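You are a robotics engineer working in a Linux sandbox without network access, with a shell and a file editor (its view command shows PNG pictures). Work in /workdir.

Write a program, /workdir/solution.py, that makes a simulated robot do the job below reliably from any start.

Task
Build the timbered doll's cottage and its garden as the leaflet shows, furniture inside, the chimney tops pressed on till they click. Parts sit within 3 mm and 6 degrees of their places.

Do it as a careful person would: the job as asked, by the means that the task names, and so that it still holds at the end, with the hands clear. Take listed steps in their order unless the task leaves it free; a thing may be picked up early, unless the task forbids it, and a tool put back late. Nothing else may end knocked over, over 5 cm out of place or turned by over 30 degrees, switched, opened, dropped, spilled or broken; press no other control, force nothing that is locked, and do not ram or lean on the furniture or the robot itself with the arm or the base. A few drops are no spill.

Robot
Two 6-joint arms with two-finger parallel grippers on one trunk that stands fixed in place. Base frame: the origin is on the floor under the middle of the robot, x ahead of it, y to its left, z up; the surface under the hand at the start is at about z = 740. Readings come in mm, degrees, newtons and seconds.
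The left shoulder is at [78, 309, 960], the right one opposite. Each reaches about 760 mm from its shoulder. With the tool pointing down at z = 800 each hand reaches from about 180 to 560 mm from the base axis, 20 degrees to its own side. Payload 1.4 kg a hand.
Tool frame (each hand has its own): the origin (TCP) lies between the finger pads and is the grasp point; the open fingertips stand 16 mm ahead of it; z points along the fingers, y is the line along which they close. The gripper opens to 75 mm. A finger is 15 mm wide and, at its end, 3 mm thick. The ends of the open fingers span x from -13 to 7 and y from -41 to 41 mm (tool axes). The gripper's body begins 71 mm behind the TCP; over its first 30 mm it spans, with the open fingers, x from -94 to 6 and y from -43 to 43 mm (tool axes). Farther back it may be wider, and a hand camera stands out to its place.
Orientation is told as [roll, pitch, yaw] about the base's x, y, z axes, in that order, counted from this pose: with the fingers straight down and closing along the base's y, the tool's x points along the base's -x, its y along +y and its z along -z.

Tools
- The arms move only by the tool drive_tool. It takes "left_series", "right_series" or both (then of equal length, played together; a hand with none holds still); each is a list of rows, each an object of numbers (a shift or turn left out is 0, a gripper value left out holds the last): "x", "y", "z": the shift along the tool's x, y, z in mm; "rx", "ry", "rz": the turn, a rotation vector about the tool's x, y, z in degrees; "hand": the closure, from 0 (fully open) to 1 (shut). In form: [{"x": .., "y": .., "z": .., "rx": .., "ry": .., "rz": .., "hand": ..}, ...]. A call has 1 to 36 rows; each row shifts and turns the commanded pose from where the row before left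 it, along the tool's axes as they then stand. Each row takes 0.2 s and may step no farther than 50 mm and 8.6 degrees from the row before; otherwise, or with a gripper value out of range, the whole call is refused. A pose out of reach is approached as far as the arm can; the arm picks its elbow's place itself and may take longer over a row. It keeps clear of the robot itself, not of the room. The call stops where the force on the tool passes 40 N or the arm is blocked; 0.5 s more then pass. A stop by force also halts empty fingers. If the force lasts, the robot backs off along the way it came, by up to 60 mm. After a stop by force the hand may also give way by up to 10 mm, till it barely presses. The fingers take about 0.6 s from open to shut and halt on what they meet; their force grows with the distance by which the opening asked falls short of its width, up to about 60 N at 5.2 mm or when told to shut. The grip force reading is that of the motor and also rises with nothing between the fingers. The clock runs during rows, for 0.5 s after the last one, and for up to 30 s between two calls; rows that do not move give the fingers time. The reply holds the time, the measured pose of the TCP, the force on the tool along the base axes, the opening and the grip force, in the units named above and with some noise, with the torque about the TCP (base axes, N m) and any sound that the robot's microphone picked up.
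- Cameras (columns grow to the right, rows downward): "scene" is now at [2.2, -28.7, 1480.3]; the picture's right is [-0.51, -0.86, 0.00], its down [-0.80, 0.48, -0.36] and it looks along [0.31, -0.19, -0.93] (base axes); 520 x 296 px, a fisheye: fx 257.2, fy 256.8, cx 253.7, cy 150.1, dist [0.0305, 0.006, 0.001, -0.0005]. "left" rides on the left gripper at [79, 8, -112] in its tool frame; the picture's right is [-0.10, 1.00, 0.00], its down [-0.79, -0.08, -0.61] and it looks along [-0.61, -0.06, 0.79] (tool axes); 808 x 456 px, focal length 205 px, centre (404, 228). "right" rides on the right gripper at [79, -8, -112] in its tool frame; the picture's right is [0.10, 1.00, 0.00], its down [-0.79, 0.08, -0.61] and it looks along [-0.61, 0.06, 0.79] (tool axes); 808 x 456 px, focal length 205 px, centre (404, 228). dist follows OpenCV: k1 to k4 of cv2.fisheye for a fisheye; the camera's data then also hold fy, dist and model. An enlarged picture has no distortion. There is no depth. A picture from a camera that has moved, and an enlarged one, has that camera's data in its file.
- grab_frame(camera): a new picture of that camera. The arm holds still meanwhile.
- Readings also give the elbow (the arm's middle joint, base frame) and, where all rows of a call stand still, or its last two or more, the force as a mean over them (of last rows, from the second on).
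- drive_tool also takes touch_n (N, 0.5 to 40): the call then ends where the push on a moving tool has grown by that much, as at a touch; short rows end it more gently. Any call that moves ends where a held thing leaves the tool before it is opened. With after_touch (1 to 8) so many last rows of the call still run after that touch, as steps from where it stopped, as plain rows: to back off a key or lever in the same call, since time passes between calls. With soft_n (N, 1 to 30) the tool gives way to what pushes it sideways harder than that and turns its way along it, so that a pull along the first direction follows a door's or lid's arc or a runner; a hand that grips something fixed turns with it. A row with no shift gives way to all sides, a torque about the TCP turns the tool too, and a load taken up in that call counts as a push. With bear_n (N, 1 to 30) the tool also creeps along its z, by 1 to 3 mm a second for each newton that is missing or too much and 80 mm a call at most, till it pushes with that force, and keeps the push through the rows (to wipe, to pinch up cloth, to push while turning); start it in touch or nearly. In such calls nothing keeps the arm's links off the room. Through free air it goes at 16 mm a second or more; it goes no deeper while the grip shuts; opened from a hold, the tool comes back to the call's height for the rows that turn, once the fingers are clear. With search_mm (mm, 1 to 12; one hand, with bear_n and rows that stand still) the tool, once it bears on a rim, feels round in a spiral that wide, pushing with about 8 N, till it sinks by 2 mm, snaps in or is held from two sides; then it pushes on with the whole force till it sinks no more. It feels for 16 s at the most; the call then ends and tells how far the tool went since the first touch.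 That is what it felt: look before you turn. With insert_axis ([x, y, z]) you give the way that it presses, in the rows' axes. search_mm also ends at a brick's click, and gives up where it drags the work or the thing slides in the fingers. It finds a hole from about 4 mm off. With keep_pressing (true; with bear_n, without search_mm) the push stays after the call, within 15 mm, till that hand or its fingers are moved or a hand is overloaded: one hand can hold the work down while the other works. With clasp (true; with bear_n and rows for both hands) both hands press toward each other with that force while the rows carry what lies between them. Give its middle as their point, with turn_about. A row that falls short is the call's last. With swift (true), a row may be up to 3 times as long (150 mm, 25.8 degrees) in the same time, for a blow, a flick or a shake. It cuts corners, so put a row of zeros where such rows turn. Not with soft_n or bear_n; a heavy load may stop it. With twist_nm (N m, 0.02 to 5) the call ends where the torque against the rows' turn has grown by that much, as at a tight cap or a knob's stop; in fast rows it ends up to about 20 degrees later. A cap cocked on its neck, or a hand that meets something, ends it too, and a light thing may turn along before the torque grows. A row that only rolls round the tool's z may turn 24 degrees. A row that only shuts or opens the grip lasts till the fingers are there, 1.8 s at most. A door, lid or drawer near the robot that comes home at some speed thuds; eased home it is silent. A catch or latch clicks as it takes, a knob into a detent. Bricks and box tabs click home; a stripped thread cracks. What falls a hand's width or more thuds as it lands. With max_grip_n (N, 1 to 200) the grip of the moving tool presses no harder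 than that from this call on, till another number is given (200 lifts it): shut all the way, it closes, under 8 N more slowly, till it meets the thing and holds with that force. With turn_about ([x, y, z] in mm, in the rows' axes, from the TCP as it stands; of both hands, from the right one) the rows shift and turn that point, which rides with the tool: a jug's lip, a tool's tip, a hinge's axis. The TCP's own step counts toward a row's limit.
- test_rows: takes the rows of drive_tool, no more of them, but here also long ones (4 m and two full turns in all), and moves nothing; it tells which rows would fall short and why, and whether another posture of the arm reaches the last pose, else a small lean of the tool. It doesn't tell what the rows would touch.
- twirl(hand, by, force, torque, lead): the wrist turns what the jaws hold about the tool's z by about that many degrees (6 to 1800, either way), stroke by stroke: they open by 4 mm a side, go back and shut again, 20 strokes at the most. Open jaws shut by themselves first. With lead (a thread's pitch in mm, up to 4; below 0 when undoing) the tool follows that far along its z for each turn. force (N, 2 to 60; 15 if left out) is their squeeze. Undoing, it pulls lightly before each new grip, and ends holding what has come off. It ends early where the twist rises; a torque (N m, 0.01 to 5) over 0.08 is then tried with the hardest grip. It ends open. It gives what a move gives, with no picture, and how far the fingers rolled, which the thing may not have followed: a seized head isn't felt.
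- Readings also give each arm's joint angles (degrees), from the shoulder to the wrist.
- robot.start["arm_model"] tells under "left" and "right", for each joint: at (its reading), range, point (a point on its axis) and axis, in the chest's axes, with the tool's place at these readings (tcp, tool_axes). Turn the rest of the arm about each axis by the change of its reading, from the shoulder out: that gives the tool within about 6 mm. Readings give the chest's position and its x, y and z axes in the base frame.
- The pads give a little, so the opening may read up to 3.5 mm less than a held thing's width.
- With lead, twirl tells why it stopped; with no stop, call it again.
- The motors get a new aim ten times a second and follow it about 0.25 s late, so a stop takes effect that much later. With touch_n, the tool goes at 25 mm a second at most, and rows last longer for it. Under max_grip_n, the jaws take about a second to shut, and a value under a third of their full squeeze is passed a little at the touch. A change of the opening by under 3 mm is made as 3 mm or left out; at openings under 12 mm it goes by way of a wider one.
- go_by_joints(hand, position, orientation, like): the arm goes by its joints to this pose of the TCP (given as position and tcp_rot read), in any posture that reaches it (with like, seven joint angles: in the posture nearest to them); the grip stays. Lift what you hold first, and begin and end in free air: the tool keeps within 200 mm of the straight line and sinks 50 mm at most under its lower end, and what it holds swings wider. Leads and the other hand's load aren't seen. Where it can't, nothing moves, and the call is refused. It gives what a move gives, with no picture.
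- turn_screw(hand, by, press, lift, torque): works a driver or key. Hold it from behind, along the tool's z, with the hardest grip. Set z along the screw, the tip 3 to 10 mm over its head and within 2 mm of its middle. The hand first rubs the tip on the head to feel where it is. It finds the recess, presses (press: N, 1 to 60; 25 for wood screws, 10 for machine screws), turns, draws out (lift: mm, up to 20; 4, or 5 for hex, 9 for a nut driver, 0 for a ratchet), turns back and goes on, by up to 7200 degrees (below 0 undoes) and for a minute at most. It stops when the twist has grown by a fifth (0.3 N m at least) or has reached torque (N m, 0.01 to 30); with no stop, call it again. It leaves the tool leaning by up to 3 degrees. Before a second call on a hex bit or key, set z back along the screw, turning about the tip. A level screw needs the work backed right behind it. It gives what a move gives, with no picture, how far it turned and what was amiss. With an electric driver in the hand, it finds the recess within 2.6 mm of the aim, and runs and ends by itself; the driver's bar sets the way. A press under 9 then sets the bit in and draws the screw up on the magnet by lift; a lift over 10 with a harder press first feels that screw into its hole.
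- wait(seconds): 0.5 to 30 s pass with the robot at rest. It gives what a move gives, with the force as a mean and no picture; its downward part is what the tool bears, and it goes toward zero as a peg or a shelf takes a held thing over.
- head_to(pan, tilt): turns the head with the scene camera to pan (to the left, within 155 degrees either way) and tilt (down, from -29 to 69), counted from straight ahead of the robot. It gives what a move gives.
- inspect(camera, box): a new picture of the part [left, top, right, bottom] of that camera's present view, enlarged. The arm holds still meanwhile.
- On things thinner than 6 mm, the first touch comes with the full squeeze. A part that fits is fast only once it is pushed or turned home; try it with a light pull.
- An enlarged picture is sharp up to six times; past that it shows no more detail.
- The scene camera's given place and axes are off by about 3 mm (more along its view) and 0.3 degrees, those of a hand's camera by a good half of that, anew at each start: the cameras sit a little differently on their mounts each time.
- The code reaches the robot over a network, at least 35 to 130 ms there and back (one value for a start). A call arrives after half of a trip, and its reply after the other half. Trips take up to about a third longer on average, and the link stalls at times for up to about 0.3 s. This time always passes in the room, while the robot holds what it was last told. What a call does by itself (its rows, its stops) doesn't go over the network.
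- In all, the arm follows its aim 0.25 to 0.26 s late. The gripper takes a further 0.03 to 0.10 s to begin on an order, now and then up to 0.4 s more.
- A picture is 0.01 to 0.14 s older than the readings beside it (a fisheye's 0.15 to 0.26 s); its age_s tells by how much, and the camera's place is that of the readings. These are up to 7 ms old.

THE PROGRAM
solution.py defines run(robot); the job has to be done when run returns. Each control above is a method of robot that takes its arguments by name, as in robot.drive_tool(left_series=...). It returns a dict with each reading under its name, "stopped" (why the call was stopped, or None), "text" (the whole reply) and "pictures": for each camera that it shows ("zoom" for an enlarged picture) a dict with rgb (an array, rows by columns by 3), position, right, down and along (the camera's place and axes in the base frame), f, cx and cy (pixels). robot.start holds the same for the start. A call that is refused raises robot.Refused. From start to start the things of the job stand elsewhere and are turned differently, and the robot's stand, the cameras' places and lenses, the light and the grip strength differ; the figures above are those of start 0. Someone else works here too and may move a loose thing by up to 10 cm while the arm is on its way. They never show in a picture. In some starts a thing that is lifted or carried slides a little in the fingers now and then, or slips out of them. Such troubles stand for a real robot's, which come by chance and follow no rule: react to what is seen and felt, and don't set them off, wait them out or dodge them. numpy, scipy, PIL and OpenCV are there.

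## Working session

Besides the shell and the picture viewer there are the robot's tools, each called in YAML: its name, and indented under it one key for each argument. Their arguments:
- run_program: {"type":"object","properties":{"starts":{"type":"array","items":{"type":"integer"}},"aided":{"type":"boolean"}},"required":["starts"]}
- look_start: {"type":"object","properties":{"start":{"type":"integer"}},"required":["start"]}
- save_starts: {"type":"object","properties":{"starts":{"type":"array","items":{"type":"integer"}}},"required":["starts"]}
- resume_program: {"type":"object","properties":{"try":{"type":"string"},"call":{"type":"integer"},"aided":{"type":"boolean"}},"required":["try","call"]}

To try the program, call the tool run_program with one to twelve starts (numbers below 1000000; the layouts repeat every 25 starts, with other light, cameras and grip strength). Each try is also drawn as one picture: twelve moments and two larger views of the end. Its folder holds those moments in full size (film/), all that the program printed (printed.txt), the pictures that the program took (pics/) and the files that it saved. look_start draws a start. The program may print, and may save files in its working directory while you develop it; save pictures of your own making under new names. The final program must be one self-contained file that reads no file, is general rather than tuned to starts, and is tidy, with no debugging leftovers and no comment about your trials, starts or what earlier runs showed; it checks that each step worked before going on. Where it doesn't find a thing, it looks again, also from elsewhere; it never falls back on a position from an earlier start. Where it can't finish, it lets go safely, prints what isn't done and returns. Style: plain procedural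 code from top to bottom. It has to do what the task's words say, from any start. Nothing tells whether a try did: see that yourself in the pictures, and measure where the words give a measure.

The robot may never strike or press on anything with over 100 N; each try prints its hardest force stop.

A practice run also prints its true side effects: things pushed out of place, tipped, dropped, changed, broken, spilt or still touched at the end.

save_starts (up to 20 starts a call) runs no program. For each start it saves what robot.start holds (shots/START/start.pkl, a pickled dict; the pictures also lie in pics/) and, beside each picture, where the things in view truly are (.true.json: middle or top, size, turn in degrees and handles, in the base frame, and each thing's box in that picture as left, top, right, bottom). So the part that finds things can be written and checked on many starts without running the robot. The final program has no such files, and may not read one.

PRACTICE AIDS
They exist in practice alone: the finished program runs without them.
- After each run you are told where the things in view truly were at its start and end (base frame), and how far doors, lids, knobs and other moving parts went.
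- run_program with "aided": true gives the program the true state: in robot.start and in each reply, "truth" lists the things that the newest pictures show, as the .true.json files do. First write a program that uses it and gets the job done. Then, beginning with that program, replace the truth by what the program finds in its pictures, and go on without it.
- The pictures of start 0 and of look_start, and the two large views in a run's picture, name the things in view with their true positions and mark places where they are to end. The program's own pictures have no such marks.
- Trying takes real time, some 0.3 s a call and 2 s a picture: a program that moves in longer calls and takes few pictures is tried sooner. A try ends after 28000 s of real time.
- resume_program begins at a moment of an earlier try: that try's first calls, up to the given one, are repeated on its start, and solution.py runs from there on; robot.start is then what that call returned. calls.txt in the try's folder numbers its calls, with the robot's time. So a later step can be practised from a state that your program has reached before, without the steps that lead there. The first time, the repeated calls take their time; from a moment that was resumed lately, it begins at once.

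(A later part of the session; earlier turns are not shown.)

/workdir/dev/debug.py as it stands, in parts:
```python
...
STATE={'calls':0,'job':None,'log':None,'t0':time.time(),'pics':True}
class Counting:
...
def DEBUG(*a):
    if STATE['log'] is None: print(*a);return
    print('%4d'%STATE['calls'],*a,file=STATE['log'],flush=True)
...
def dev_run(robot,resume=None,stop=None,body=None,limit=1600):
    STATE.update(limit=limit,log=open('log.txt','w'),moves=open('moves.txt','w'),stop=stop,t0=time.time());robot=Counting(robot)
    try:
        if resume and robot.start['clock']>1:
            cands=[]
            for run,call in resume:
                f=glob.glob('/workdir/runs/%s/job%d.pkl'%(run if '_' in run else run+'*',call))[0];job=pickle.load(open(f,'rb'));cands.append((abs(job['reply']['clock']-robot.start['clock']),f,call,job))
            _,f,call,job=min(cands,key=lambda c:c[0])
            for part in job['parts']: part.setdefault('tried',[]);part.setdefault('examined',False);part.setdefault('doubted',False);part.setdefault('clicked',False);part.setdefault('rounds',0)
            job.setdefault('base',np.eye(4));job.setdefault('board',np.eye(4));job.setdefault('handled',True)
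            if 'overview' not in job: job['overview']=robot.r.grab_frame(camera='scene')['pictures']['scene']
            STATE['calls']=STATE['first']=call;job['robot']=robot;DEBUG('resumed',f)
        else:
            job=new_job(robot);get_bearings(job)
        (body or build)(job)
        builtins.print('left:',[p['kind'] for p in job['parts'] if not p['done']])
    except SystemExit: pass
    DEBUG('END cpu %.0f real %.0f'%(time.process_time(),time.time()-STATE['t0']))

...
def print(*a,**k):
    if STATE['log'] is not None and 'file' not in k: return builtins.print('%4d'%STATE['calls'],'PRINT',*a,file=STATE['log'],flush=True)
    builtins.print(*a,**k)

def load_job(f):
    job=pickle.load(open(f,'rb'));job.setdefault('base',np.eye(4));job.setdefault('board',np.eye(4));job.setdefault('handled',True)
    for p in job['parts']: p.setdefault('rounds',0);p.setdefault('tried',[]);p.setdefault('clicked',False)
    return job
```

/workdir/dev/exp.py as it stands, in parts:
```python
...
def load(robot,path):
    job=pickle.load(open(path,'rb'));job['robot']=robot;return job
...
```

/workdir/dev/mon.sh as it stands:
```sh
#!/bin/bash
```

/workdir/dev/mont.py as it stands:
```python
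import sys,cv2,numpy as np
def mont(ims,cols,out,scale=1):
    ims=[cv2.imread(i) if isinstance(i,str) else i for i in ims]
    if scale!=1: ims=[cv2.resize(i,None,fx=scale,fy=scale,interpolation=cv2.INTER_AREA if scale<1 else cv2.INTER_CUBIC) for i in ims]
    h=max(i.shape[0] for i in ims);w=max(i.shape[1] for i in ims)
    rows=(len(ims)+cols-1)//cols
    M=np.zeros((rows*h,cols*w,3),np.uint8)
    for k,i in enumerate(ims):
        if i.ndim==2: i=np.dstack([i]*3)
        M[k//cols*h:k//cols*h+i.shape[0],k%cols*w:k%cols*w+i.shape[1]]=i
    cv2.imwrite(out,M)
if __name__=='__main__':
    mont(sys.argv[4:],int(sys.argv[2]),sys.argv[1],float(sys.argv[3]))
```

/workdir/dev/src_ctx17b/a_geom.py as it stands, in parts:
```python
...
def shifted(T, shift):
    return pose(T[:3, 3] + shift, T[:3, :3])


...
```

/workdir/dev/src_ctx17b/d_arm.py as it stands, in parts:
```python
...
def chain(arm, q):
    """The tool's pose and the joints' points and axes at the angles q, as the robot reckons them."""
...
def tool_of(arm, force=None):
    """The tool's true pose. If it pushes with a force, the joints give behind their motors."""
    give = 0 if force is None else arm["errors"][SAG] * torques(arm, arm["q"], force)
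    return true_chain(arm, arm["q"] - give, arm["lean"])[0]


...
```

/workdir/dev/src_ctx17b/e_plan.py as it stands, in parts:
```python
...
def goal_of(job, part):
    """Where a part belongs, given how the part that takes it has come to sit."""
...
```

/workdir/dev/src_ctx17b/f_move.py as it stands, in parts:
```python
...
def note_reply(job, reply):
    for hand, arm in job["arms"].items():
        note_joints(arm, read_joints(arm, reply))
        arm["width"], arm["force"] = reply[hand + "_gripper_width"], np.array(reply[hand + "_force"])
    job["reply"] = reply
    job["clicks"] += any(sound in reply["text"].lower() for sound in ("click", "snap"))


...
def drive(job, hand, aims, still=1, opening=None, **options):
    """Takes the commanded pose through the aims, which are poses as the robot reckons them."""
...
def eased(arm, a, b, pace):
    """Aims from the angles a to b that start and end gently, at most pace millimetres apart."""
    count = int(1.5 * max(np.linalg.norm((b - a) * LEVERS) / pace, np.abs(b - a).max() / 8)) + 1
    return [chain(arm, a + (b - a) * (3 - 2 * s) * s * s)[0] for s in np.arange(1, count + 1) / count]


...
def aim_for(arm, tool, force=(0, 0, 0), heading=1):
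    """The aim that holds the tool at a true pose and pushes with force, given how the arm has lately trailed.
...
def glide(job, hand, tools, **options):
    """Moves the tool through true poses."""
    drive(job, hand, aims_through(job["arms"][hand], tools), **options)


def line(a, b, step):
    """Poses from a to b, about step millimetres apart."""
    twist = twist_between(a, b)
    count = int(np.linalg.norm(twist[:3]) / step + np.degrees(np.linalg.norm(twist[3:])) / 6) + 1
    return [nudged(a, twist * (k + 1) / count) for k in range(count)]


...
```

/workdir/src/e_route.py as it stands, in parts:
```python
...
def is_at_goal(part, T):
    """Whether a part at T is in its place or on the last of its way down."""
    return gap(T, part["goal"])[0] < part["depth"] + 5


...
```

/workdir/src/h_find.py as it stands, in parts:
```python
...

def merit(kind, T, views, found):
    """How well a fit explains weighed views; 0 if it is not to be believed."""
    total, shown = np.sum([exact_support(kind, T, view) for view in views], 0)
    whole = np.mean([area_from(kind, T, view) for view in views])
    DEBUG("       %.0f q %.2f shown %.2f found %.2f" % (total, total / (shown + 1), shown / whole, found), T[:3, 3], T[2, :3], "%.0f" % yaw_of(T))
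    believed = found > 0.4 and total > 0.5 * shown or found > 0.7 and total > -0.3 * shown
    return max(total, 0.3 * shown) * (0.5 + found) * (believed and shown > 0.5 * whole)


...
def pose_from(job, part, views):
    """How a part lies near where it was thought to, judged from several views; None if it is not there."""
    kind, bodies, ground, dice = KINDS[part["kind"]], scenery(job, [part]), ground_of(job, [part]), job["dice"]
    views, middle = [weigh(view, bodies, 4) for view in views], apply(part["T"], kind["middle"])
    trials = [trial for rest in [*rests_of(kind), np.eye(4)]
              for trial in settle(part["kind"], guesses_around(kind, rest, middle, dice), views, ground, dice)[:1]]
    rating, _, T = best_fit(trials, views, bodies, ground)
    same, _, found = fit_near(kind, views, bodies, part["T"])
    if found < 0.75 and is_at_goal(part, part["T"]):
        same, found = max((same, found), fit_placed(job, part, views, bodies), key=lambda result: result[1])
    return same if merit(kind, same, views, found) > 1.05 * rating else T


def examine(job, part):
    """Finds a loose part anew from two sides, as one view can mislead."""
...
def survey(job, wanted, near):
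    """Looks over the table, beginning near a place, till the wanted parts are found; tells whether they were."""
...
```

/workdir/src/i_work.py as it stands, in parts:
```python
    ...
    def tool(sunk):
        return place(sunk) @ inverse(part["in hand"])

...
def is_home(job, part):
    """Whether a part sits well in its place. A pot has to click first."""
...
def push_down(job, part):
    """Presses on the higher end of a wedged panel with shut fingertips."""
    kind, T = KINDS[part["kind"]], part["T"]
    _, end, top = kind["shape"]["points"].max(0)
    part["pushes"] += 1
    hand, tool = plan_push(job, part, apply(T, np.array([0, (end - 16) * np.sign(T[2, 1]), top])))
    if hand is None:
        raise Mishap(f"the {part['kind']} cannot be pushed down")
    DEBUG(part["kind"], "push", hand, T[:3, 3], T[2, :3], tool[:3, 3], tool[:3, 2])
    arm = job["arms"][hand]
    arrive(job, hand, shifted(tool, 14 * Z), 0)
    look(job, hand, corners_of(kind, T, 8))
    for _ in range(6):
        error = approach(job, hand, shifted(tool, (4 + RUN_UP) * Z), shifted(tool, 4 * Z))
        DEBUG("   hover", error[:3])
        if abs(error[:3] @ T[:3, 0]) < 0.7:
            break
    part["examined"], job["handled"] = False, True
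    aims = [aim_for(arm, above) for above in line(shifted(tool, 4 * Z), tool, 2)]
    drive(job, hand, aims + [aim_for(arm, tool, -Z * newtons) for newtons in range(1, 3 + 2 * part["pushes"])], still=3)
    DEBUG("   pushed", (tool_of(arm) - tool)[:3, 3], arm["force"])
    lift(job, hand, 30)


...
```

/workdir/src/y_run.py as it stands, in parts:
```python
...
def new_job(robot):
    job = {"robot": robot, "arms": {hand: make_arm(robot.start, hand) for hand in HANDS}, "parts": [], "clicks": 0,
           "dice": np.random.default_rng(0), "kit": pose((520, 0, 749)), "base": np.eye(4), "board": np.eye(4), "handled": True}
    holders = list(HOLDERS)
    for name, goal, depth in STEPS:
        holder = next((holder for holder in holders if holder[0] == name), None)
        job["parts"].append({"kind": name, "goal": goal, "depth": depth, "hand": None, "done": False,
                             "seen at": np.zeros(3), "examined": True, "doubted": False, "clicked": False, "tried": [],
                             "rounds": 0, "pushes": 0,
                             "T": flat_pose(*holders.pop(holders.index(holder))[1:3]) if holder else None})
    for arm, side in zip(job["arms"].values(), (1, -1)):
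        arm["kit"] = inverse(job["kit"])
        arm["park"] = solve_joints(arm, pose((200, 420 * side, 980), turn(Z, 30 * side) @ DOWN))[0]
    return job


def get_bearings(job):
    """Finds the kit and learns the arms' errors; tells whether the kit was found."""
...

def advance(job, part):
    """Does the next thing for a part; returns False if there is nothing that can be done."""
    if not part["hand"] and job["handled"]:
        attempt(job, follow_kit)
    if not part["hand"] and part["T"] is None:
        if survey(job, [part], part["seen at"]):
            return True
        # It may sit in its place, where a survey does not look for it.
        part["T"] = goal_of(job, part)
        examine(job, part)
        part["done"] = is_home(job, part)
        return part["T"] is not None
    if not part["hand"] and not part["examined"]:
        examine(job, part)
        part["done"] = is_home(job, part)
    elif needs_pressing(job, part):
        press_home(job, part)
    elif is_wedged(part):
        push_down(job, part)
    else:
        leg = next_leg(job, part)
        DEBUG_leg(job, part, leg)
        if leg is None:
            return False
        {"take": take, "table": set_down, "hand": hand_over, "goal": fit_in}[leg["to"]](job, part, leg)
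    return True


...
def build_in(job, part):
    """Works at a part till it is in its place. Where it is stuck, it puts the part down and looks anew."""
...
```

```bash
cd /workdir; cat > dev/e1.py <<'E'
import sys
sys.path.insert(0,'/workdir/dev');from ed import *
sub('y_run','''        if survey(job, [part], part["seen at"]):
            return True
        # It may sit in its place, where a survey does not look for it.
        part["T"] = goal_of(job, part)
        examine(job, part)
        part["done"] = is_home(job, part)
        return part["T"] is not None
''','''        return look_for(job, part)
''')
sub('y_run','def advance(','''def look_for(job, part):
    """Searches the table for a lost part, and then the place where it belongs; tells whether it was found."""
    if not survey(job, [part], part["seen at"]) and part["tried"]:
        part["T"] = goal_of(job, part)
        examine(job, part)
        part["done"] = is_home(job, part)
    return part["T"] is not None


def advance(''')
sub('y_run','''"hand": None, "done": False,
                             "seen at": np.zeros(3), "examined": True, "doubted": False, "clicked": False, "tried": [],
                             "rounds": 0, "pushes": 0,
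''','''"hand": None, "seen at": np.zeros(3),
                             "done": False, "examined": True, "doubted": False, "clicked": False,
                             "tried": [], "rounds": 0, "pushes": 0,
''')
E
python3 dev/e1.py; sed -i "s/part.setdefault('rounds',0)/part.setdefault('rounds',0);part.setdefault('pushes',0)/; s/p.setdefault('rounds',0)/p.setdefault('rounds',0);p.setdefault('pushes',0)/" dev/debug.py; sed -n 1,32p dev/debug.py | cut -c1-220; sed -n 44,58p dev/debug.py | cut -c1-220; sed -n 362,370p runs/064_start200/calls.txt
```

```text
# executed inside lib's namespace
STATE={'calls':0,'job':None,'log':None,'t0':time.time(),'pics':True}
class Counting:
    def __init__(s,r): s.r=r;s.start=r.start;s.Refused=r.Refused
    def __getattr__(s,n):
        f=getattr(s.r,n)
        def g(*a,**k):
            STATE['calls']+=1
            if STATE['calls']>STATE.get('limit',1600): DEBUG('LIMIT');raise SystemExit
            return f(*a,**k)
        return g
def DEBUG(*a):
    if STATE['log'] is None: print(*a);return
    print('%4d'%STATE['calls'],*a,file=STATE['log'],flush=True)
def DEBUG_call(job,hand,n):
    r=job['reply'];a=job['arms'][hand]
    extra=[l for l in r['text'].split('\n') if not l.startswith(('stops so far','clock','left_','right_','chest','head','left joints','right joints'))]
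    if extra or r['stopped']: DEBUG('   REPLY',hand,r['stopped'],extra)
    if STATE['log']: print(STATE['calls'],r['clock'],hand,n,tool_of(a)[:3,3],'q',a['q'],'dq',solve_joints(a,a['aim'])[0]-a['q'],'lag',twist_between(chain(a,a['q'])[0],a['aim'])[:3],'F',a['force'],'w',a['width'],file=STAT
def _shapes():
    d={'K'+k:v['shape'] for k,v in KINDS.items()}
    for nm,L in (('F',FIXED),('FM',FINGER_MASKS),('FS',FINGER_SHAPES),('L',LINK_MASKS),('P',[PALM_MASK,TRUNK,TRUNK_MASK])):
        d.update({nm+str(i):f for i,f in enumerate(L)})
    return d
_make_view=make_view
def make_view(picture,T,masks): return dict(_make_view(picture,T,masks),call=STATE['calls'])
def DEBUG_view(views,bodies,part,tag):
    if not STATE['pics'] or STATE['log'] is None: return
    views=views if isinstance(views,list) else [views];names={id(f):n for n,f in _shapes().items()}
    os.makedirs('dbg',exist_ok=True)
    pickle.dump({'views':[{k:([(names[id(f)],T) for f,T in v] if k=='masks' else v) for k,v in w.items() if k not in('image','evidence','level')} for w in views],'bodies':[(names[id(f)],T) for f,T in bodies],'kind':part[
       open('dbg/%04d_%s_%s.pkl'%(STATE['calls'],part['kind'].replace(' ',''),tag),'wb'))
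def case_picture(c,T=None,scale=1,full=False):
    B=c['bodies']+[(KINDS[c['kind']]['shape'],c['T'] if T is None else T)]
    return [overlay(v,B,None if full else [len(B)-1],scale=scale) for v in c['views']]
def DEBUG_save(job,tag):
    if STATE['log'] is None or (tag!='held' and STATE['calls']==STATE.get('first')): return
    DEBUG('SAVED',tag,'clock %.0f real %.0f cpu %.0f'%(job['reply']['clock'],time.time()-STATE['t0'],time.process_time()))
    pickle.dump({k:v for k,v in job.items() if k not in('robot','ground')},open('job%d.pkl'%STATE['calls'],'wb'))
    if STATE.get('stop')==tag or (STATE.get('stop')=='pots' and sum(p['done'] for p in job['parts'])>=16): raise SystemExit
def DEBUG_leg(job,part,L):
    tl=lambda T:np.degrees(np.arccos(-T[2,2]))
    if L is None: DEBUG(part['kind'],'NO LEG');DEBUG_save(job,'held');return
    n=L.get('then',L)
    DEBUG(part['kind'],L['to'],('%s w%.1f tilt %.0f lean %.0f skew %.0f total %.1f at %s then %s'%(L['hand'],L['width'],tl(L['tool']),L['lean'],L['skew'],L['total'],part['T'][:3,3].round(),n['to']) if L['to']=='take' els
      ('tilt %.0f lean %.0f cost %.1f sunk %s'%(tl(n['tool']),n['lean'],n['cost'],n.get('sunk')) if n['to']!='hand' else ''))
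    if L['to']!='take': DEBUG_save(job,'held')
362 752.6 s drive_tool
363 754.6 s drive_tool
364 754.8 s grab_frame
365 755.3 s inspect
366 755.8 s inspect
367 765.5 s drive_tool
368 771.1 s drive_tool
369 776.5 s drive_tool
370 776.6 s inspect
```

save_starts:
  starts: [200]

```text
shots/200: start.pkl, pics/000_scene.true.json, pics/000_right.true.json, pics/000_left.true.json
```

```bash
cd /workdir; cat > solution.py <<'E'
import sys; sys.path.insert(0,'/workdir/dev')
from lib import *
def run(robot):
    STATE.update(limit=600,log=open('log.txt','w'),moves=open('moves.txt','w'),stop='long wall',t0=time.time(),calls=367,first=367);robot=Counting(robot)
    now=robot.start;robot.start=pickle.load(open('/workdir/shots/200/start.pkl','rb'))
    try:
        job=new_job(robot);note_reply(job,now)
        for arm in job['arms'].values(): arm['aim']=chain(arm,arm['q'])[0]
        for p in job['parts'][:2]: p.update(done=True,T=p['goal'])
        for arm in job['arms'].values(): drive(job,arm['hand'],eased(arm,arm['q'],arm['q']-[0,14,0,0,0,0],40))
        w=job['parts'][2];w.update(T=shifted(w['goal'],40*Z))
        get_bearings(job)
        w.update(T=w['goal'],examined=False,tried=[('right',np.eye(4))])
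        build_in(job,w);DEBUG('done',w['done'])
    except SystemExit: pass
E
```

```text
(no output)
```

resume_program:
  try: "runs/064_start200"
  call: 367

```text
start 200: the program ran to its end; ended at 1280 s after 233 calls; force stops 0; side effects: none; picture: runs/066_start200/film.png
truly, at the start (base frame, mm): long wall panel middle [628.0, 152.0, 778.0], turned -90.0 degrees; red door panel middle [576.0, 240.0, 778.0], turned -90.0 degrees; side wall panel middle [524.0, 120.0, 778.0], turned -90.0 degrees; window panel middle [524.0, 240.0, 778.0], turned -90.0 degrees; side wall panel middle [576.0, 120.0, 778.0], turned -90.0 degrees; window panel middle [472.0, 102.0, 778.0], turned -90.0 degrees; brick fireplace middle [514.0, 304.0, 772.0], turned -99.0 degrees; stair flight middle [404.0, 327.0, 764.0], turned 161.0 degrees; loft floor middle [392.0, 155.0, 763.0], turned -90.0 degrees; gable panel middle [468.0, -295.0, 774.0], turned -90.0 degrees; gable panel middle [520.0, -295.0, 774.0], turned -90.0 degrees; attic cot middle [332.0, -411.0, 755.0], turned -20.0 degrees; slate roof middle [600.0, -330.0, 788.0], turned -90.0 degrees; chimney stack middle [390.0, -439.0, 764.0], turned 139.0 degrees; picket fence middle [438.0, -25.0, 763.0], turned -90.0 degrees; picket fence middle [438.0, -135.0, 763.0], turned -90.0 degrees
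truly, at the end (base frame, mm): long wall panel middle [636.0, -77.0, 792.0], turned -89.0 degrees; red door panel middle [576.0, 240.0, 778.0], turned -90.0 degrees; side wall panel middle [524.0, 120.0, 778.0], turned -90.0 degrees; window panel middle [524.0, 240.0, 778.0], turned -90.0 degrees; side wall panel middle [576.0, 120.0, 778.0], turned -90.0 degrees; window panel middle [472.0, 102.0, 778.0], turned -90.0 degrees; brick fireplace middle [596.0, -118.0, 786.0], turned 91.0 degrees; stair flight middle [611.0, -50.0, 787.0], turned -89.0 degrees; loft floor middle [392.0, 155.0, 763.0], turned -90.0 degrees; gable panel middle [468.0, -295.0, 774.0], turned -90.0 degrees; gable panel middle [520.0, -295.0, 774.0], turned -90.0 degrees; attic cot middle [331.0, -411.0, 755.0], turned -20.0 degrees; slate roof middle [600.0, -330.0, 788.0], turned -90.0 degrees; chimney stack middle [390.0, -439.0, 764.0], turned 139.0 degrees; picket fence middle [438.0, -25.0, 763.0], turned -90.0 degrees; picket fence middle [438.0, -135.0, 763.0], turned -90.0 degrees
```

```bash
cd /workdir; cut -c1-170 runs/066_start200/log.txt | head -50; sed -n 362,370p runs/066_start200/calls.txt
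```

```text
 374 kit 0.81 [592.37 -77.89 746.25]
 414 SAVED calibrated clock 867 real 47 cpu 12
 415    follow base 0.92 [0.12 0.1 ] 0.04 
 415    follow board 0.88 [0.14 0.09] 0.02 
 422        969 q 0.49 shown 0.47 found 0.30 [50.27  1.03  8.99] [ 0.11 -0.02  0.99] -178
 422        1353 q 0.97 shown 0.35 found 0.86 [39.68 -0.77 52.6 ] [-0.02 -0.06  1.  ] 0
 422    examined long wall 2 lost
 423    patch 184 [50.09 -7.21 13.5 ]
 424        1288 q 0.75 shown 0.41 found 0.18 [ 48.67 -29.29  14.34] [0.21 0.01 0.98] -178
 424    patch 141 [ 54.64 -46.27   8.65]
 425        1023 q 0.98 shown 0.42 found 0.38 [46.43  2.53 21.8 ] [ 0.1  -0.09  0.99] -176
 425    patch 132 [-39.3  111.74  25.02]
 426    patch 111 [49.96 21.45 13.5 ]
 427        1638 q 1.38 shown 0.48 found 0.89 [39.59 -1.27 52.73] [-0.02 -0.06  1.  ] 0
 427    patch 80 [-43.64 -59.05  13.51]
 428    patch 79 [ 65.51 -59.5   -3.21]
 429        879 q 1.04 shown 0.34 found 0.39 [48.9   1.46 12.17] [ 0.12 -0.02  0.99] -178
 429        507 q 0.66 shown 0.22 found 0.08 [ 65.27 -91.75  22.53] [0.21 0.07 0.97] -161
 432    patch 227 [-220.54  -10.39   -0.  ]
 433        400 q 2.07 shown 0.94 found 0.98 [-224.83  -12.34    6.23] [-0.18  0.98  0.04] 104
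 433        373 q 1.93 shown 0.98 found 0.81 [-210.44   -8.65    6.37] [-0.18 -0.98 -0.03] 104
 433    found pot [-224.83  -12.34    6.23] [-0.18  0.98  0.04] 104
 433    patch 113 [-45.83 -62.81  13.5 ]
 434        -9 q -1.35 shown 0.01 found 0.14 [-32.   -95.02  85.15] [-0.13  0.26 -0.96] 172
 434        0 q 0.00 shown 0.00 found 0.00 [-31.89 -94.35  85.12] [ 0.13 -0.26 -0.96] -9
 438    patch 14274 [-206.1   226.33   -0.  ]
 439        18947 q 1.45 shown 0.94 found 0.89 [-202.41  235.3    -0.1 ] [ 0. -0.  1.] -0
 439        17340 q 1.33 shown 0.90 found 0.73 [-202.43  235.31   -0.09] [-0.01  0.    1.  ] 180
 439    found loft [-202.41  235.3    -0.1 ] [ 0. -0.  1.] -0
 439    patch 459 [ 38.78 268.76  12.83]
 440    patch 120 [ 28.59 270.26  13.  ]
 441    patch 117 [ 39.41 184.09  13.  ]
 442    patch 107 [ 28.75 242.72  13.  ]
 443    patch 82 [ 28.16 167.82  13.  ]
 448    patch 23456 [   8.73 -241.46   -0.  ]
 449        25901 q 1.77 shown 0.87 found 0.96 [   6.09 -250.32   -0.07] [ 0. -0.  1.] -0
 449        24307 q 1.66 shown 0.84 found 0.77 [   6.15 -250.29   -0.12] [-0.  0.  1.] 180
 449    found roof [   6.09 -250.32   -0.07] [ 0. -0.  1.] -0
 449    patch 1129 [-262.34 -246.16   -6.84]
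 450        1536 q 1.95 shown 0.69 found 0.52 [-218.66 -255.89    2.75] [-0.96  0.17  0.24] -161
 450        -1384 q -1.41 shown 0.87 found 0.04 [-283.98 -235.44   19.74] [-0.96 -0.17 -0.24] -161
 450        1483 q 1.87 shown 0.76 found 0.55 [-219.31 -251.83   19.35] [ 0.89 -0.39 -0.24] 107
 450        -1269 q -1.35 shown 0.89 found 0.02 [-286.37 -236.89    2.87] [0.89 0.39 0.24] 106
 450        1100 q 1.92 shown 0.62 found 0.13 [-268.   -241.54   61.6 ] [-0.  0. -1.] 52
 450        79 q 0.56 shown 0.16 found 0.00 [-271.07 -242.11   -9.  ] [ 0. -0.  1.] 51
 450    found tree [-219.31 -251.83   19.35] [ 0.89 -0.39 -0.24] 107
 450    patch 247 [-119.51 -282.69    0.  ]
 451        367 q 2.02 shown 0.96 found 0.72 [-121.32 -273.38    5.92] [-0.18  0.98  0.04] 6
 451        363 q 1.99 shown 0.99 found 0.62 [-119.77 -288.28    6.7 ] [-0.18 -0.98 -0.04] 6
 451    found pot [-121.32 -273.38    5.92] [-0.18  0.98  0.04] 6
362 752.6 s drive_tool
363 754.6 s drive_tool
364 754.8 s grab_frame
365 755.3 s inspect
366 755.8 s inspect
367 765.5 s drive_tool
368 767.7 s drive_tool
369 770.0 s drive_tool
370 775.7 s drive_tool
```

```bash
cd /workdir; grep -v -E " q |patch" runs/066_start200/log.txt | cut -c1-190 | tail -n +12 | head -70
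```

```text
 462    found cot [-261.28 -330.28   -3.19] [ 0.11 -0.31  0.95] 72
 468    found barrel [-245.12   63.81   -0.02] [ 0. -0.  1.] -153
 552    examined long wall 2 lost
 601 LIMIT
```

```bash
cd /workdir; cat > dev/e1.py <<'E'
import sys
sys.path.insert(0,'/workdir/dev');from ed import *
sub('h_find','''    believed = found > 0.4 and total > 0.5 * shown or found > 0.7 and total > -0.3 * shown
    return max(total, 0.3 * shown) * (0.5 + found) * (believed and shown > 0.5 * whole)''',
'''    by_colours = found > 0.4 and total > 0.5 * shown and shown > 0.5 * whole
    by_edges = found > 0.7 and total > -0.3 * shown and shown > 0.15 * whole
    return max(total, 0.3 * shown) * (0.5 + found) * (by_colours or by_edges)''')
E
python3 dev/e1.py; cat > dev/t.py <<'E'
import glob,re,numpy as np
for f in sorted(glob.glob('runs/06[012]_start*/log.txt'))+sorted(glob.glob('runs/05[27]_start*/log.txt')):
    L=open(f).read().split('\n')
    for i,l in enumerate(L):
        m=re.search(r'^ *(\d+) +(-?\d+) q (-?[\d.]+) shown ([\d.]+) found ([\d.]+) (.*)',l)
        if m:
            q,sh,fo=map(float,m.group(3,4,5))
            if fo>0.7 and q>-.3 and .15<sh<=0.5:
                nxt=next((x for x in L[i:] if ' q ' not in x),'')
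                print(f[5:18],m.group(1),m.group(2),q,sh,fo,m.group(6)[:48],'|',nxt.strip()[:60])
E
python3 dev/t.py | cut -c1-170 | head -30
```

```text
060_start51/l 50 634 1.06 0.47 0.77 [ -4.49 369.82  -0.01] [-0.  0.  1.] -52 | 50    found fireplace [ -4.5  369.82  -0.01] [ 0. -0.  1.] 1
060_start51/l 96 482 1.31 0.46 0.84 [-253.07 -370.44   -0.  ] [0. 0. 1.] 178 | 96    patch 80 [-284.58 -425.85   -9.  ]
060_start51/l 96 33 0.1 0.4 0.72 [-253.13 -371.63   -0.  ] [-0.  0.  1.] -2 | 96    patch 80 [-284.58 -425.85   -9.  ]
060_start51/l 96 468 1.3 0.46 0.75 [-253.   -368.22    2.98] [ 0.01 -0.09  1.  ] 17 | 96    patch 80 [-284.58 -425.85   -9.  ]
060_start56/l 49 6557 0.96 0.5 0.74 [-200.38  237.7    27.42] [-0.11 -0.19 -0.98] -1 | 49    found loft [-202.52  234.34   -0.02] [ 0. -0.  1.] 0
060_start56/l 49 6510 0.96 0.48 0.8 [-200.69  237.31   27.32] [ 0.12  0.17 -0.98] 1 | 49    found loft [-202.52  234.34   -0.02] [ 0. -0.  1.] 0
060_start62/l 49 9761 1.45 0.49 0.92 [-202.54  234.67   -0.05] [ 0. -0.  1.] 0 | 49    found loft [-202.59  234.65   -0.05] [-0.  0.  1.] -18
060_start62/l 49 9078 1.35 0.5 0.95 [-202.59  234.65   -0.05] [-0.  0.  1.] -180 | 49    found loft [-202.59  234.65   -0.05] [-0.  0.  1.] -18
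060_start66/l 49 9162 1.35 0.49 0.94 [-202.44  234.63   -0.03] [-0. -0.  1.] 0 | 49    found loft [-202.51  234.6    -0.04] [-0.  0.  1.] -18
060_start68/l 49 5482 1.42 0.29 0.88 [-202.47  234.39   -0.01] [-0.  0.  1.] -180 | 49    patch 1816 [-11.56 379.57  -1.45]
060_start68/l 49 5822 1.51 0.28 0.91 [-202.45  234.39   -0.01] [ 0. -0.  1.] 0 | 49    patch 1816 [-11.56 379.57  -1.45]
060_start70/l 70 6250 1.82 0.21 0.77 [ -39.55 -363.41    5.41] [-0.07 -0.02  1.  ] 14 | 70    patch 888 [-237.03 -179.12    0.  ]
060_start70/l 70 6250 1.82 0.22 0.76 [ -39.55 -363.41    5.41] [0.07 0.02 1.  ] -33 | 70    patch 888 [-237.03 -179.12    0.  ]
060_start75/l 50 5483 1.5 0.27 0.89 [-202.52  234.48    0.02] [-0. -0.  1.] 0 | 50    patch 1124 [-189.59  405.82   -9.  ]
060_start75/l 50 5181 1.42 0.27 0.88 [-202.55  234.46    0.01] [-0.  0.  1.] -180 | 50    patch 1124 [-189.59  405.82   -9.  ]
060_start75/l 68 14282 1.79 0.46 0.76 [   6.64 -250.14   -0.2 ] [-0.  0.  1.] 180 | 68    patch 1021 [-267.66 -247.74   -7.79]
060_start75/l 68 15262 1.9 0.48 0.98 [   6.64 -250.14   -0.2 ] [ 0. -0.  1.] -0 | 68    patch 1021 [-267.66 -247.74   -7.79]
060_start75/l 753 183 0.72 0.5 0.75 [-131.42 -207.73    7.47] [0.29 0.02 0.96] 16 | 753    found gable [-142.36 -218.79   10.43] [-0.17  0.4   0
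060_start75/l 1693 1071 1.21 0.17 0.75 [ 50.73 -23.89  11.55] [ 0. -0.  1.] -178 | 1693    patch 895 [-85.09 -60.16  13.5 ]
060_start75/l 2000 1044 0.92 0.34 0.78 [49.71 22.73 12.59] [0. 0. 1.] -178 | 2000    patch 1227 [-85.84 -59.94  13.5 ]
060_start77/l 50 4738 1.38 0.26 0.91 [-202.56  234.49   -0.01] [-0.  0.  1.] -180 | 50    patch 1397 [-120.43  320.56   -0.  ]
060_start77/l 50 5022 1.46 0.25 0.91 [-202.55  234.49   -0.  ] [ 0. -0.  1.] 0 | 50    patch 1397 [-120.43  320.56   -0.  ]
060_start77/l 50 2992 0.9 0.24 0.75 [-201.27  239.02   27.65] [-0.11 -0.21 -0.97] -1 | 50    patch 1397 [-120.43  320.56   -0.  ]
060_start77/l 50 3006 0.9 0.24 0.75 [-201.37  239.     27.71] [ 0.1   0.22 -0.97] 2 | 50    patch 1397 [-120.43  320.56   -0.  ]
060_start77/l 71 16998 2.08 0.49 0.92 [-160.53 -358.54   -2.17] [ 0. -0.  1.] -100 | 71    found roof [-160.62 -357.6    -0.14] [-0.  0.  1.] 80
060_start84/l 50 9749 1.44 0.5 0.94 [-202.5   234.55   -0.  ] [ 0. -0.  1.] 0 | 50    found loft [-202.54  234.55   -0.01] [-0.  0.  1.] -18
060_start84/l 82 888 1.59 0.49 0.82 [ 45.83 353.22  25.92] [ 0.    0.96 -0.28] 60 | 82    found stair [ 53.85 348.43  20.54] [ 0.05  0.79 -0.61]
060_start87/l 50 9544 1.42 0.49 0.91 [-202.51  234.61   -0.02] [ 0. -0.  1.] 0 | 50    found loft [-202.55  234.6    -0.03] [-0.  0.  1.] -18
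060_start87/l 50 8842 1.31 0.5 0.96 [-202.55  234.6    -0.03] [-0.  0.  1.] -180 | 50    found loft [-202.55  234.6    -0.03] [-0.  0.  1.] -18
061_start100/ 49 5347 1.41 0.28 0.9 [-202.49  234.49   -0.02] [-0. -0.  1.] -180 | 49    patch 1084 [-189.28  405.81   -9.  ]
```

resume_program:
  try: "runs/064_start200"
  call: 367

```text
start 200: the program ran to its end; ended at 929 s after 73 calls; force stops 0; side effects: none; picture: runs/067_start200/film.png
truly, at the start (base frame, mm): long wall panel middle [628.0, 152.0, 778.0], turned -90.0 degrees; red door panel middle [576.0, 240.0, 778.0], turned -90.0 degrees; side wall panel middle [524.0, 120.0, 778.0], turned -90.0 degrees; window panel middle [524.0, 240.0, 778.0], turned -90.0 degrees; side wall panel middle [576.0, 120.0, 778.0], turned -90.0 degrees; window panel middle [472.0, 102.0, 778.0], turned -90.0 degrees; brick fireplace middle [514.0, 304.0, 772.0], turned -99.0 degrees; stair flight middle [404.0, 327.0, 764.0], turned 161.0 degrees; loft floor middle [392.0, 155.0, 763.0], turned -90.0 degrees; gable panel middle [468.0, -295.0, 774.0], turned -90.0 degrees; gable panel middle [520.0, -295.0, 774.0], turned -90.0 degrees; attic cot middle [332.0, -411.0, 755.0], turned -20.0 degrees; slate roof middle [600.0, -330.0, 788.0], turned -90.0 degrees; chimney stack middle [390.0, -439.0, 764.0], turned 139.0 degrees; picket fence middle [438.0, -25.0, 763.0], turned -90.0 degrees; picket fence middle [438.0, -135.0, 763.0], turned -90.0 degrees
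truly, at the end (base frame, mm): long wall panel middle [634.0, -79.0, 792.0], turned -90.0 degrees; red door panel middle [576.0, 240.0, 778.0], turned -90.0 degrees; side wall panel middle [524.0, 120.0, 778.0], turned -90.0 degrees; window panel middle [524.0, 240.0, 778.0], turned -90.0 degrees; side wall panel middle [576.0, 120.0, 778.0], turned -90.0 degrees; window panel middle [472.0, 102.0, 778.0], turned -90.0 degrees; brick fireplace middle [594.0, -120.0, 786.0], turned 90.0 degrees; stair flight middle [610.0, -52.0, 787.0], turned -90.0 degrees; loft floor middle [392.0, 155.0, 763.0], turned -90.0 degrees; gable panel middle [468.0, -295.0, 774.0], turned -90.0 degrees; gable panel middle [520.0, -295.0, 774.0], turned -90.0 degrees; attic cot middle [331.0, -411.0, 755.0], turned -20.0 degrees; slate roof middle [600.0, -330.0, 788.0], turned -90.0 degrees; chimney stack middle [390.0, -439.0, 764.0], turned 139.0 degrees; picket fence middle [438.0, -25.0, 763.0], turned -90.0 degrees; picket fence middle [438.0, -135.0, 763.0], turned -90.0 degrees
```

```bash
cd /workdir; cut -c1-170 runs/067_start200/log.txt | tail -22; grep -n "fit_lying\|def best_fit" src/*.py | head -3
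```

```text
 374 kit 0.81 [592.32 -77.88 746.32]
 415 SAVED calibrated clock 867 real 56 cpu 12
 416    follow base 0.91 [0.12 0.09] 0.04 
 416    follow board 0.88 [0.15 0.13] 0.02 
 423        913 q 0.46 shown 0.46 found 0.31 [50.27 -0.06  8.22] [ 0.11 -0.    0.99] -179
 423        1347 q 0.98 shown 0.34 found 0.85 [39.74 -0.74 52.44] [-0.02 -0.06  1.  ] 0
 423    examined long wall 2 (np.float64(38.85106793566377), np.float64(3.586623870152172))
 423 long wall push right [39.74 -0.74 52.44] [-0.02 -0.06  1.  ] [ 34.92 -49.12 128.79] [ 0.68  0.13 -0.72]
 428    hover [-1.31 -1.94 -3.23]
 429    hover [ 1.54 -0.67  4.67]
 430    hover [-0.04 -0.8  -0.34]
 431    pushed [ -7.39  -2.04 -21.75] [-0.2  0.3  1.4]
 434    follow base 0.88 [0.14 0.13] 0.04 
 434    follow board 0.88 [0.15 0.14] 0.02 
 440        3606 q 1.53 shown 0.52 found 0.94 [40.88  0.31 11.96] [0. 0. 1.] 180
 440        3610 q 1.54 shown 0.59 found 0.96 [40.03  0.29 13.49] [-0. -0.  1.] -0
 440    examined long wall 2 (np.float64(40.51679857419095), np.float64(3.5484005344688354))
 440 done True
src/h_find.py:224:def fit_lying(kind, views, bodies, T, ground):
src/h_find.py:257:def best_fit(trials, views, bodies, ground):
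src/h_find.py:262:            T, found = fit_lying(KINDS[name], views, bodies, T, ground)
```

```bash
cd /workdir; cat > dev/e1.py <<'E'
import sys
sys.path.insert(0,'/workdir/dev');from ed import *
sub('h_find','''    by_colours = found > 0.4 and total > 0.5 * shown and shown > 0.5 * whole
    by_edges = found > 0.7 and total > -0.3 * shown and shown > 0.15 * whole
''','''    by_colours = found > 0.4 and total > 0.5 * shown and shown > 0.5 * whole
    by_edges = found > 0.7 and total > -0.3 * shown and shown > least * whole
''')
sub('h_find','''def merit(kind, T, views, found):
    """How well a fit explains weighed views; 0 if it is not to be believed."""''','''def merit(kind, T, views, found, least=0.5):
    """How well a fit explains weighed views; 0 if it is not to be believed. The least share of the part has to show."""''')
sub('h_find','''    return same if merit(kind, same, views, found) > 1.05 * rating else T''',
'''    return same if merit(kind, same, views, found, 0.15) > (0.9 if is_at_goal(part, same) else 1.05) * rating else T''')
sub('i_work','''    aims = [aim_for(arm, above) for above in line(shifted(tool, 4 * Z), tool, 2)]
    drive(job, hand, aims + [aim_for(arm, tool, -Z * newtons) for newtons in range(1, 3 + 2 * part["pushes"])], still=3)
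    DEBUG("   pushed", (tool_of(arm) - tool)[:3, 3], arm["force"])
''','''    glide(job, hand, line(tool_of(arm), tool, 2))
    for newtons in range(1, 10):
        drive(job, hand, [aim_for(arm, tool, -Z * newtons)], still=2)
        DEBUG("   pushed", newtons, (tool_of(arm) - tool)[:3, 3], arm["force"])
        if tool_of(arm, -Z * newtons)[2, 3] < tool[2, 3] - 4:
            break
''')
E
python3 dev/e1.py; python3 dev/names.py; sed -i 's/limit=600/limit=500/' solution.py
```

```text
unused set()
```

resume_program:
  try: "runs/064_start200"
  call: 367

```text
start 200: the program ran to its end; ended at 929 s after 73 calls; force stops 0; side effects: none; picture: runs/068_start200/film.png
truly, at the start (base frame, mm): long wall panel middle [628.0, 152.0, 778.0], turned -90.0 degrees; red door panel middle [576.0, 240.0, 778.0], turned -90.0 degrees; side wall panel middle [524.0, 120.0, 778.0], turned -90.0 degrees; window panel middle [524.0, 240.0, 778.0], turned -90.0 degrees; side wall panel middle [576.0, 120.0, 778.0], turned -90.0 degrees; window panel middle [472.0, 102.0, 778.0], turned -90.0 degrees; brick fireplace middle [514.0, 304.0, 772.0], turned -99.0 degrees; stair flight middle [404.0, 327.0, 764.0], turned 161.0 degrees; loft floor middle [392.0, 155.0, 763.0], turned -90.0 degrees; gable panel middle [468.0, -295.0, 774.0], turned -90.0 degrees; gable panel middle [520.0, -295.0, 774.0], turned -90.0 degrees; attic cot middle [332.0, -411.0, 755.0], turned -20.0 degrees; slate roof middle [600.0, -330.0, 788.0], turned -90.0 degrees; chimney stack middle [390.0, -439.0, 764.0], turned 139.0 degrees; picket fence middle [438.0, -25.0, 763.0], turned -90.0 degrees; picket fence middle [438.0, -135.0, 763.0], turned -90.0 degrees
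truly, at the end (base frame, mm): long wall panel middle [634.0, -79.0, 792.0], turned -90.0 degrees; red door panel middle [576.0, 240.0, 778.0], turned -90.0 degrees; side wall panel middle [524.0, 120.0, 778.0], turned -90.0 degrees; window panel middle [524.0, 240.0, 778.0], turned -90.0 degrees; side wall panel middle [576.0, 120.0, 778.0], turned -90.0 degrees; window panel middle [472.0, 102.0, 778.0], turned -90.0 degrees; brick fireplace middle [594.0, -120.0, 786.0], turned 90.0 degrees; stair flight middle [610.0, -52.0, 787.0], turned -90.0 degrees; loft floor middle [392.0, 155.0, 763.0], turned -90.0 degrees; gable panel middle [468.0, -295.0, 774.0], turned -90.0 degrees; gable panel middle [520.0, -295.0, 774.0], turned -90.0 degrees; attic cot middle [331.0, -411.0, 755.0], turned -20.0 degrees; slate roof middle [600.0, -330.0, 788.0], turned -90.0 degrees; chimney stack middle [390.0, -439.0, 764.0], turned 139.0 degrees; picket fence middle [438.0, -25.0, 763.0], turned -90.0 degrees; picket fence middle [438.0, -135.0, 763.0], turned -90.0 degrees
```

```bash
cd /workdir && cut -c1-170 runs/068_start200/log.txt | tail -22; wc -l src/*.py; cat dev/build.py
```

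```text
 374 kit 0.81 [592.32 -77.88 746.32]
 415 SAVED calibrated clock 868 real 57 cpu 13
 416    follow base 0.91 [0.12 0.09] 0.04 
 416    follow board 0.88 [0.15 0.13] 0.02 
 423        1106 q 0.61 shown 0.36 found 0.16 [47.47  7.57 19.2 ] [ 0.12 -0.18  0.98] -176
 423        1362 q 0.95 shown 0.36 found 0.84 [39.67 -0.77 52.59] [-0.02 -0.06  1.  ] 0
 423    examined long wall 2 (np.float64(38.994549317687095), np.float64(3.5651401846668205))
 423 long wall push right [39.67 -0.77 52.59] [-0.02 -0.06  1.  ] [ 34.82 -49.16 128.92] [ 0.68  0.13 -0.72]
 428    hover [-1.26 -1.41 -2.42]
 429    hover [ 0.76 -0.9   4.06]
 431    pushed 1 [-3.68 -0.5  -5.31] [0.5 0.4 0.7]
 434    follow base 0.88 [0.13 0.09] 0.04 
 434    follow board 0.88 [0.14 0.09] 0.02 
 440        3615 q 1.53 shown 0.59 found 0.95 [39.73  0.48 13.35] [-0. -0.  1.] 0
 440        3581 q 1.51 shown 0.60 found 0.95 [39.7   0.48 13.48] [-0. -0.  1.] 0
 440    examined long wall 2 (np.float64(39.12613585375296), np.float64(3.5177349216088594))
 440 done True
   171 src/a_geom.py
   261 src/b_kit.py
   236 src/c_see.py
   186 src/d_arm.py
   166 src/e_plan.py
   468 src/e_route.py
   170 src/f_move.py
   218 src/g_look.py
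   422 src/h_find.py
   552 src/i_work.py
   154 src/y_run.py
  3004 total
import glob,re,ast
text=''.join(open(f).read().rstrip('\n')+'\n'+('' if i else '') for i,f in enumerate(sorted(glob.glob('/workdir/src/[a-y]_*.py'))))
lines=[l for l in text.split('\n') if not re.match(r'\s*DEBUG\w*\(',l)]
text='\n'.join(lines)
text=re.sub(r'\n+(# -{70,}\n# [A-Z])',r'\n\n\n\1',text)
assert 'DEBUG' not in text
ast.parse(text)
open('/workdir/solution.py','w').write(text)
print(len(text.split('\n')),'lines')
```

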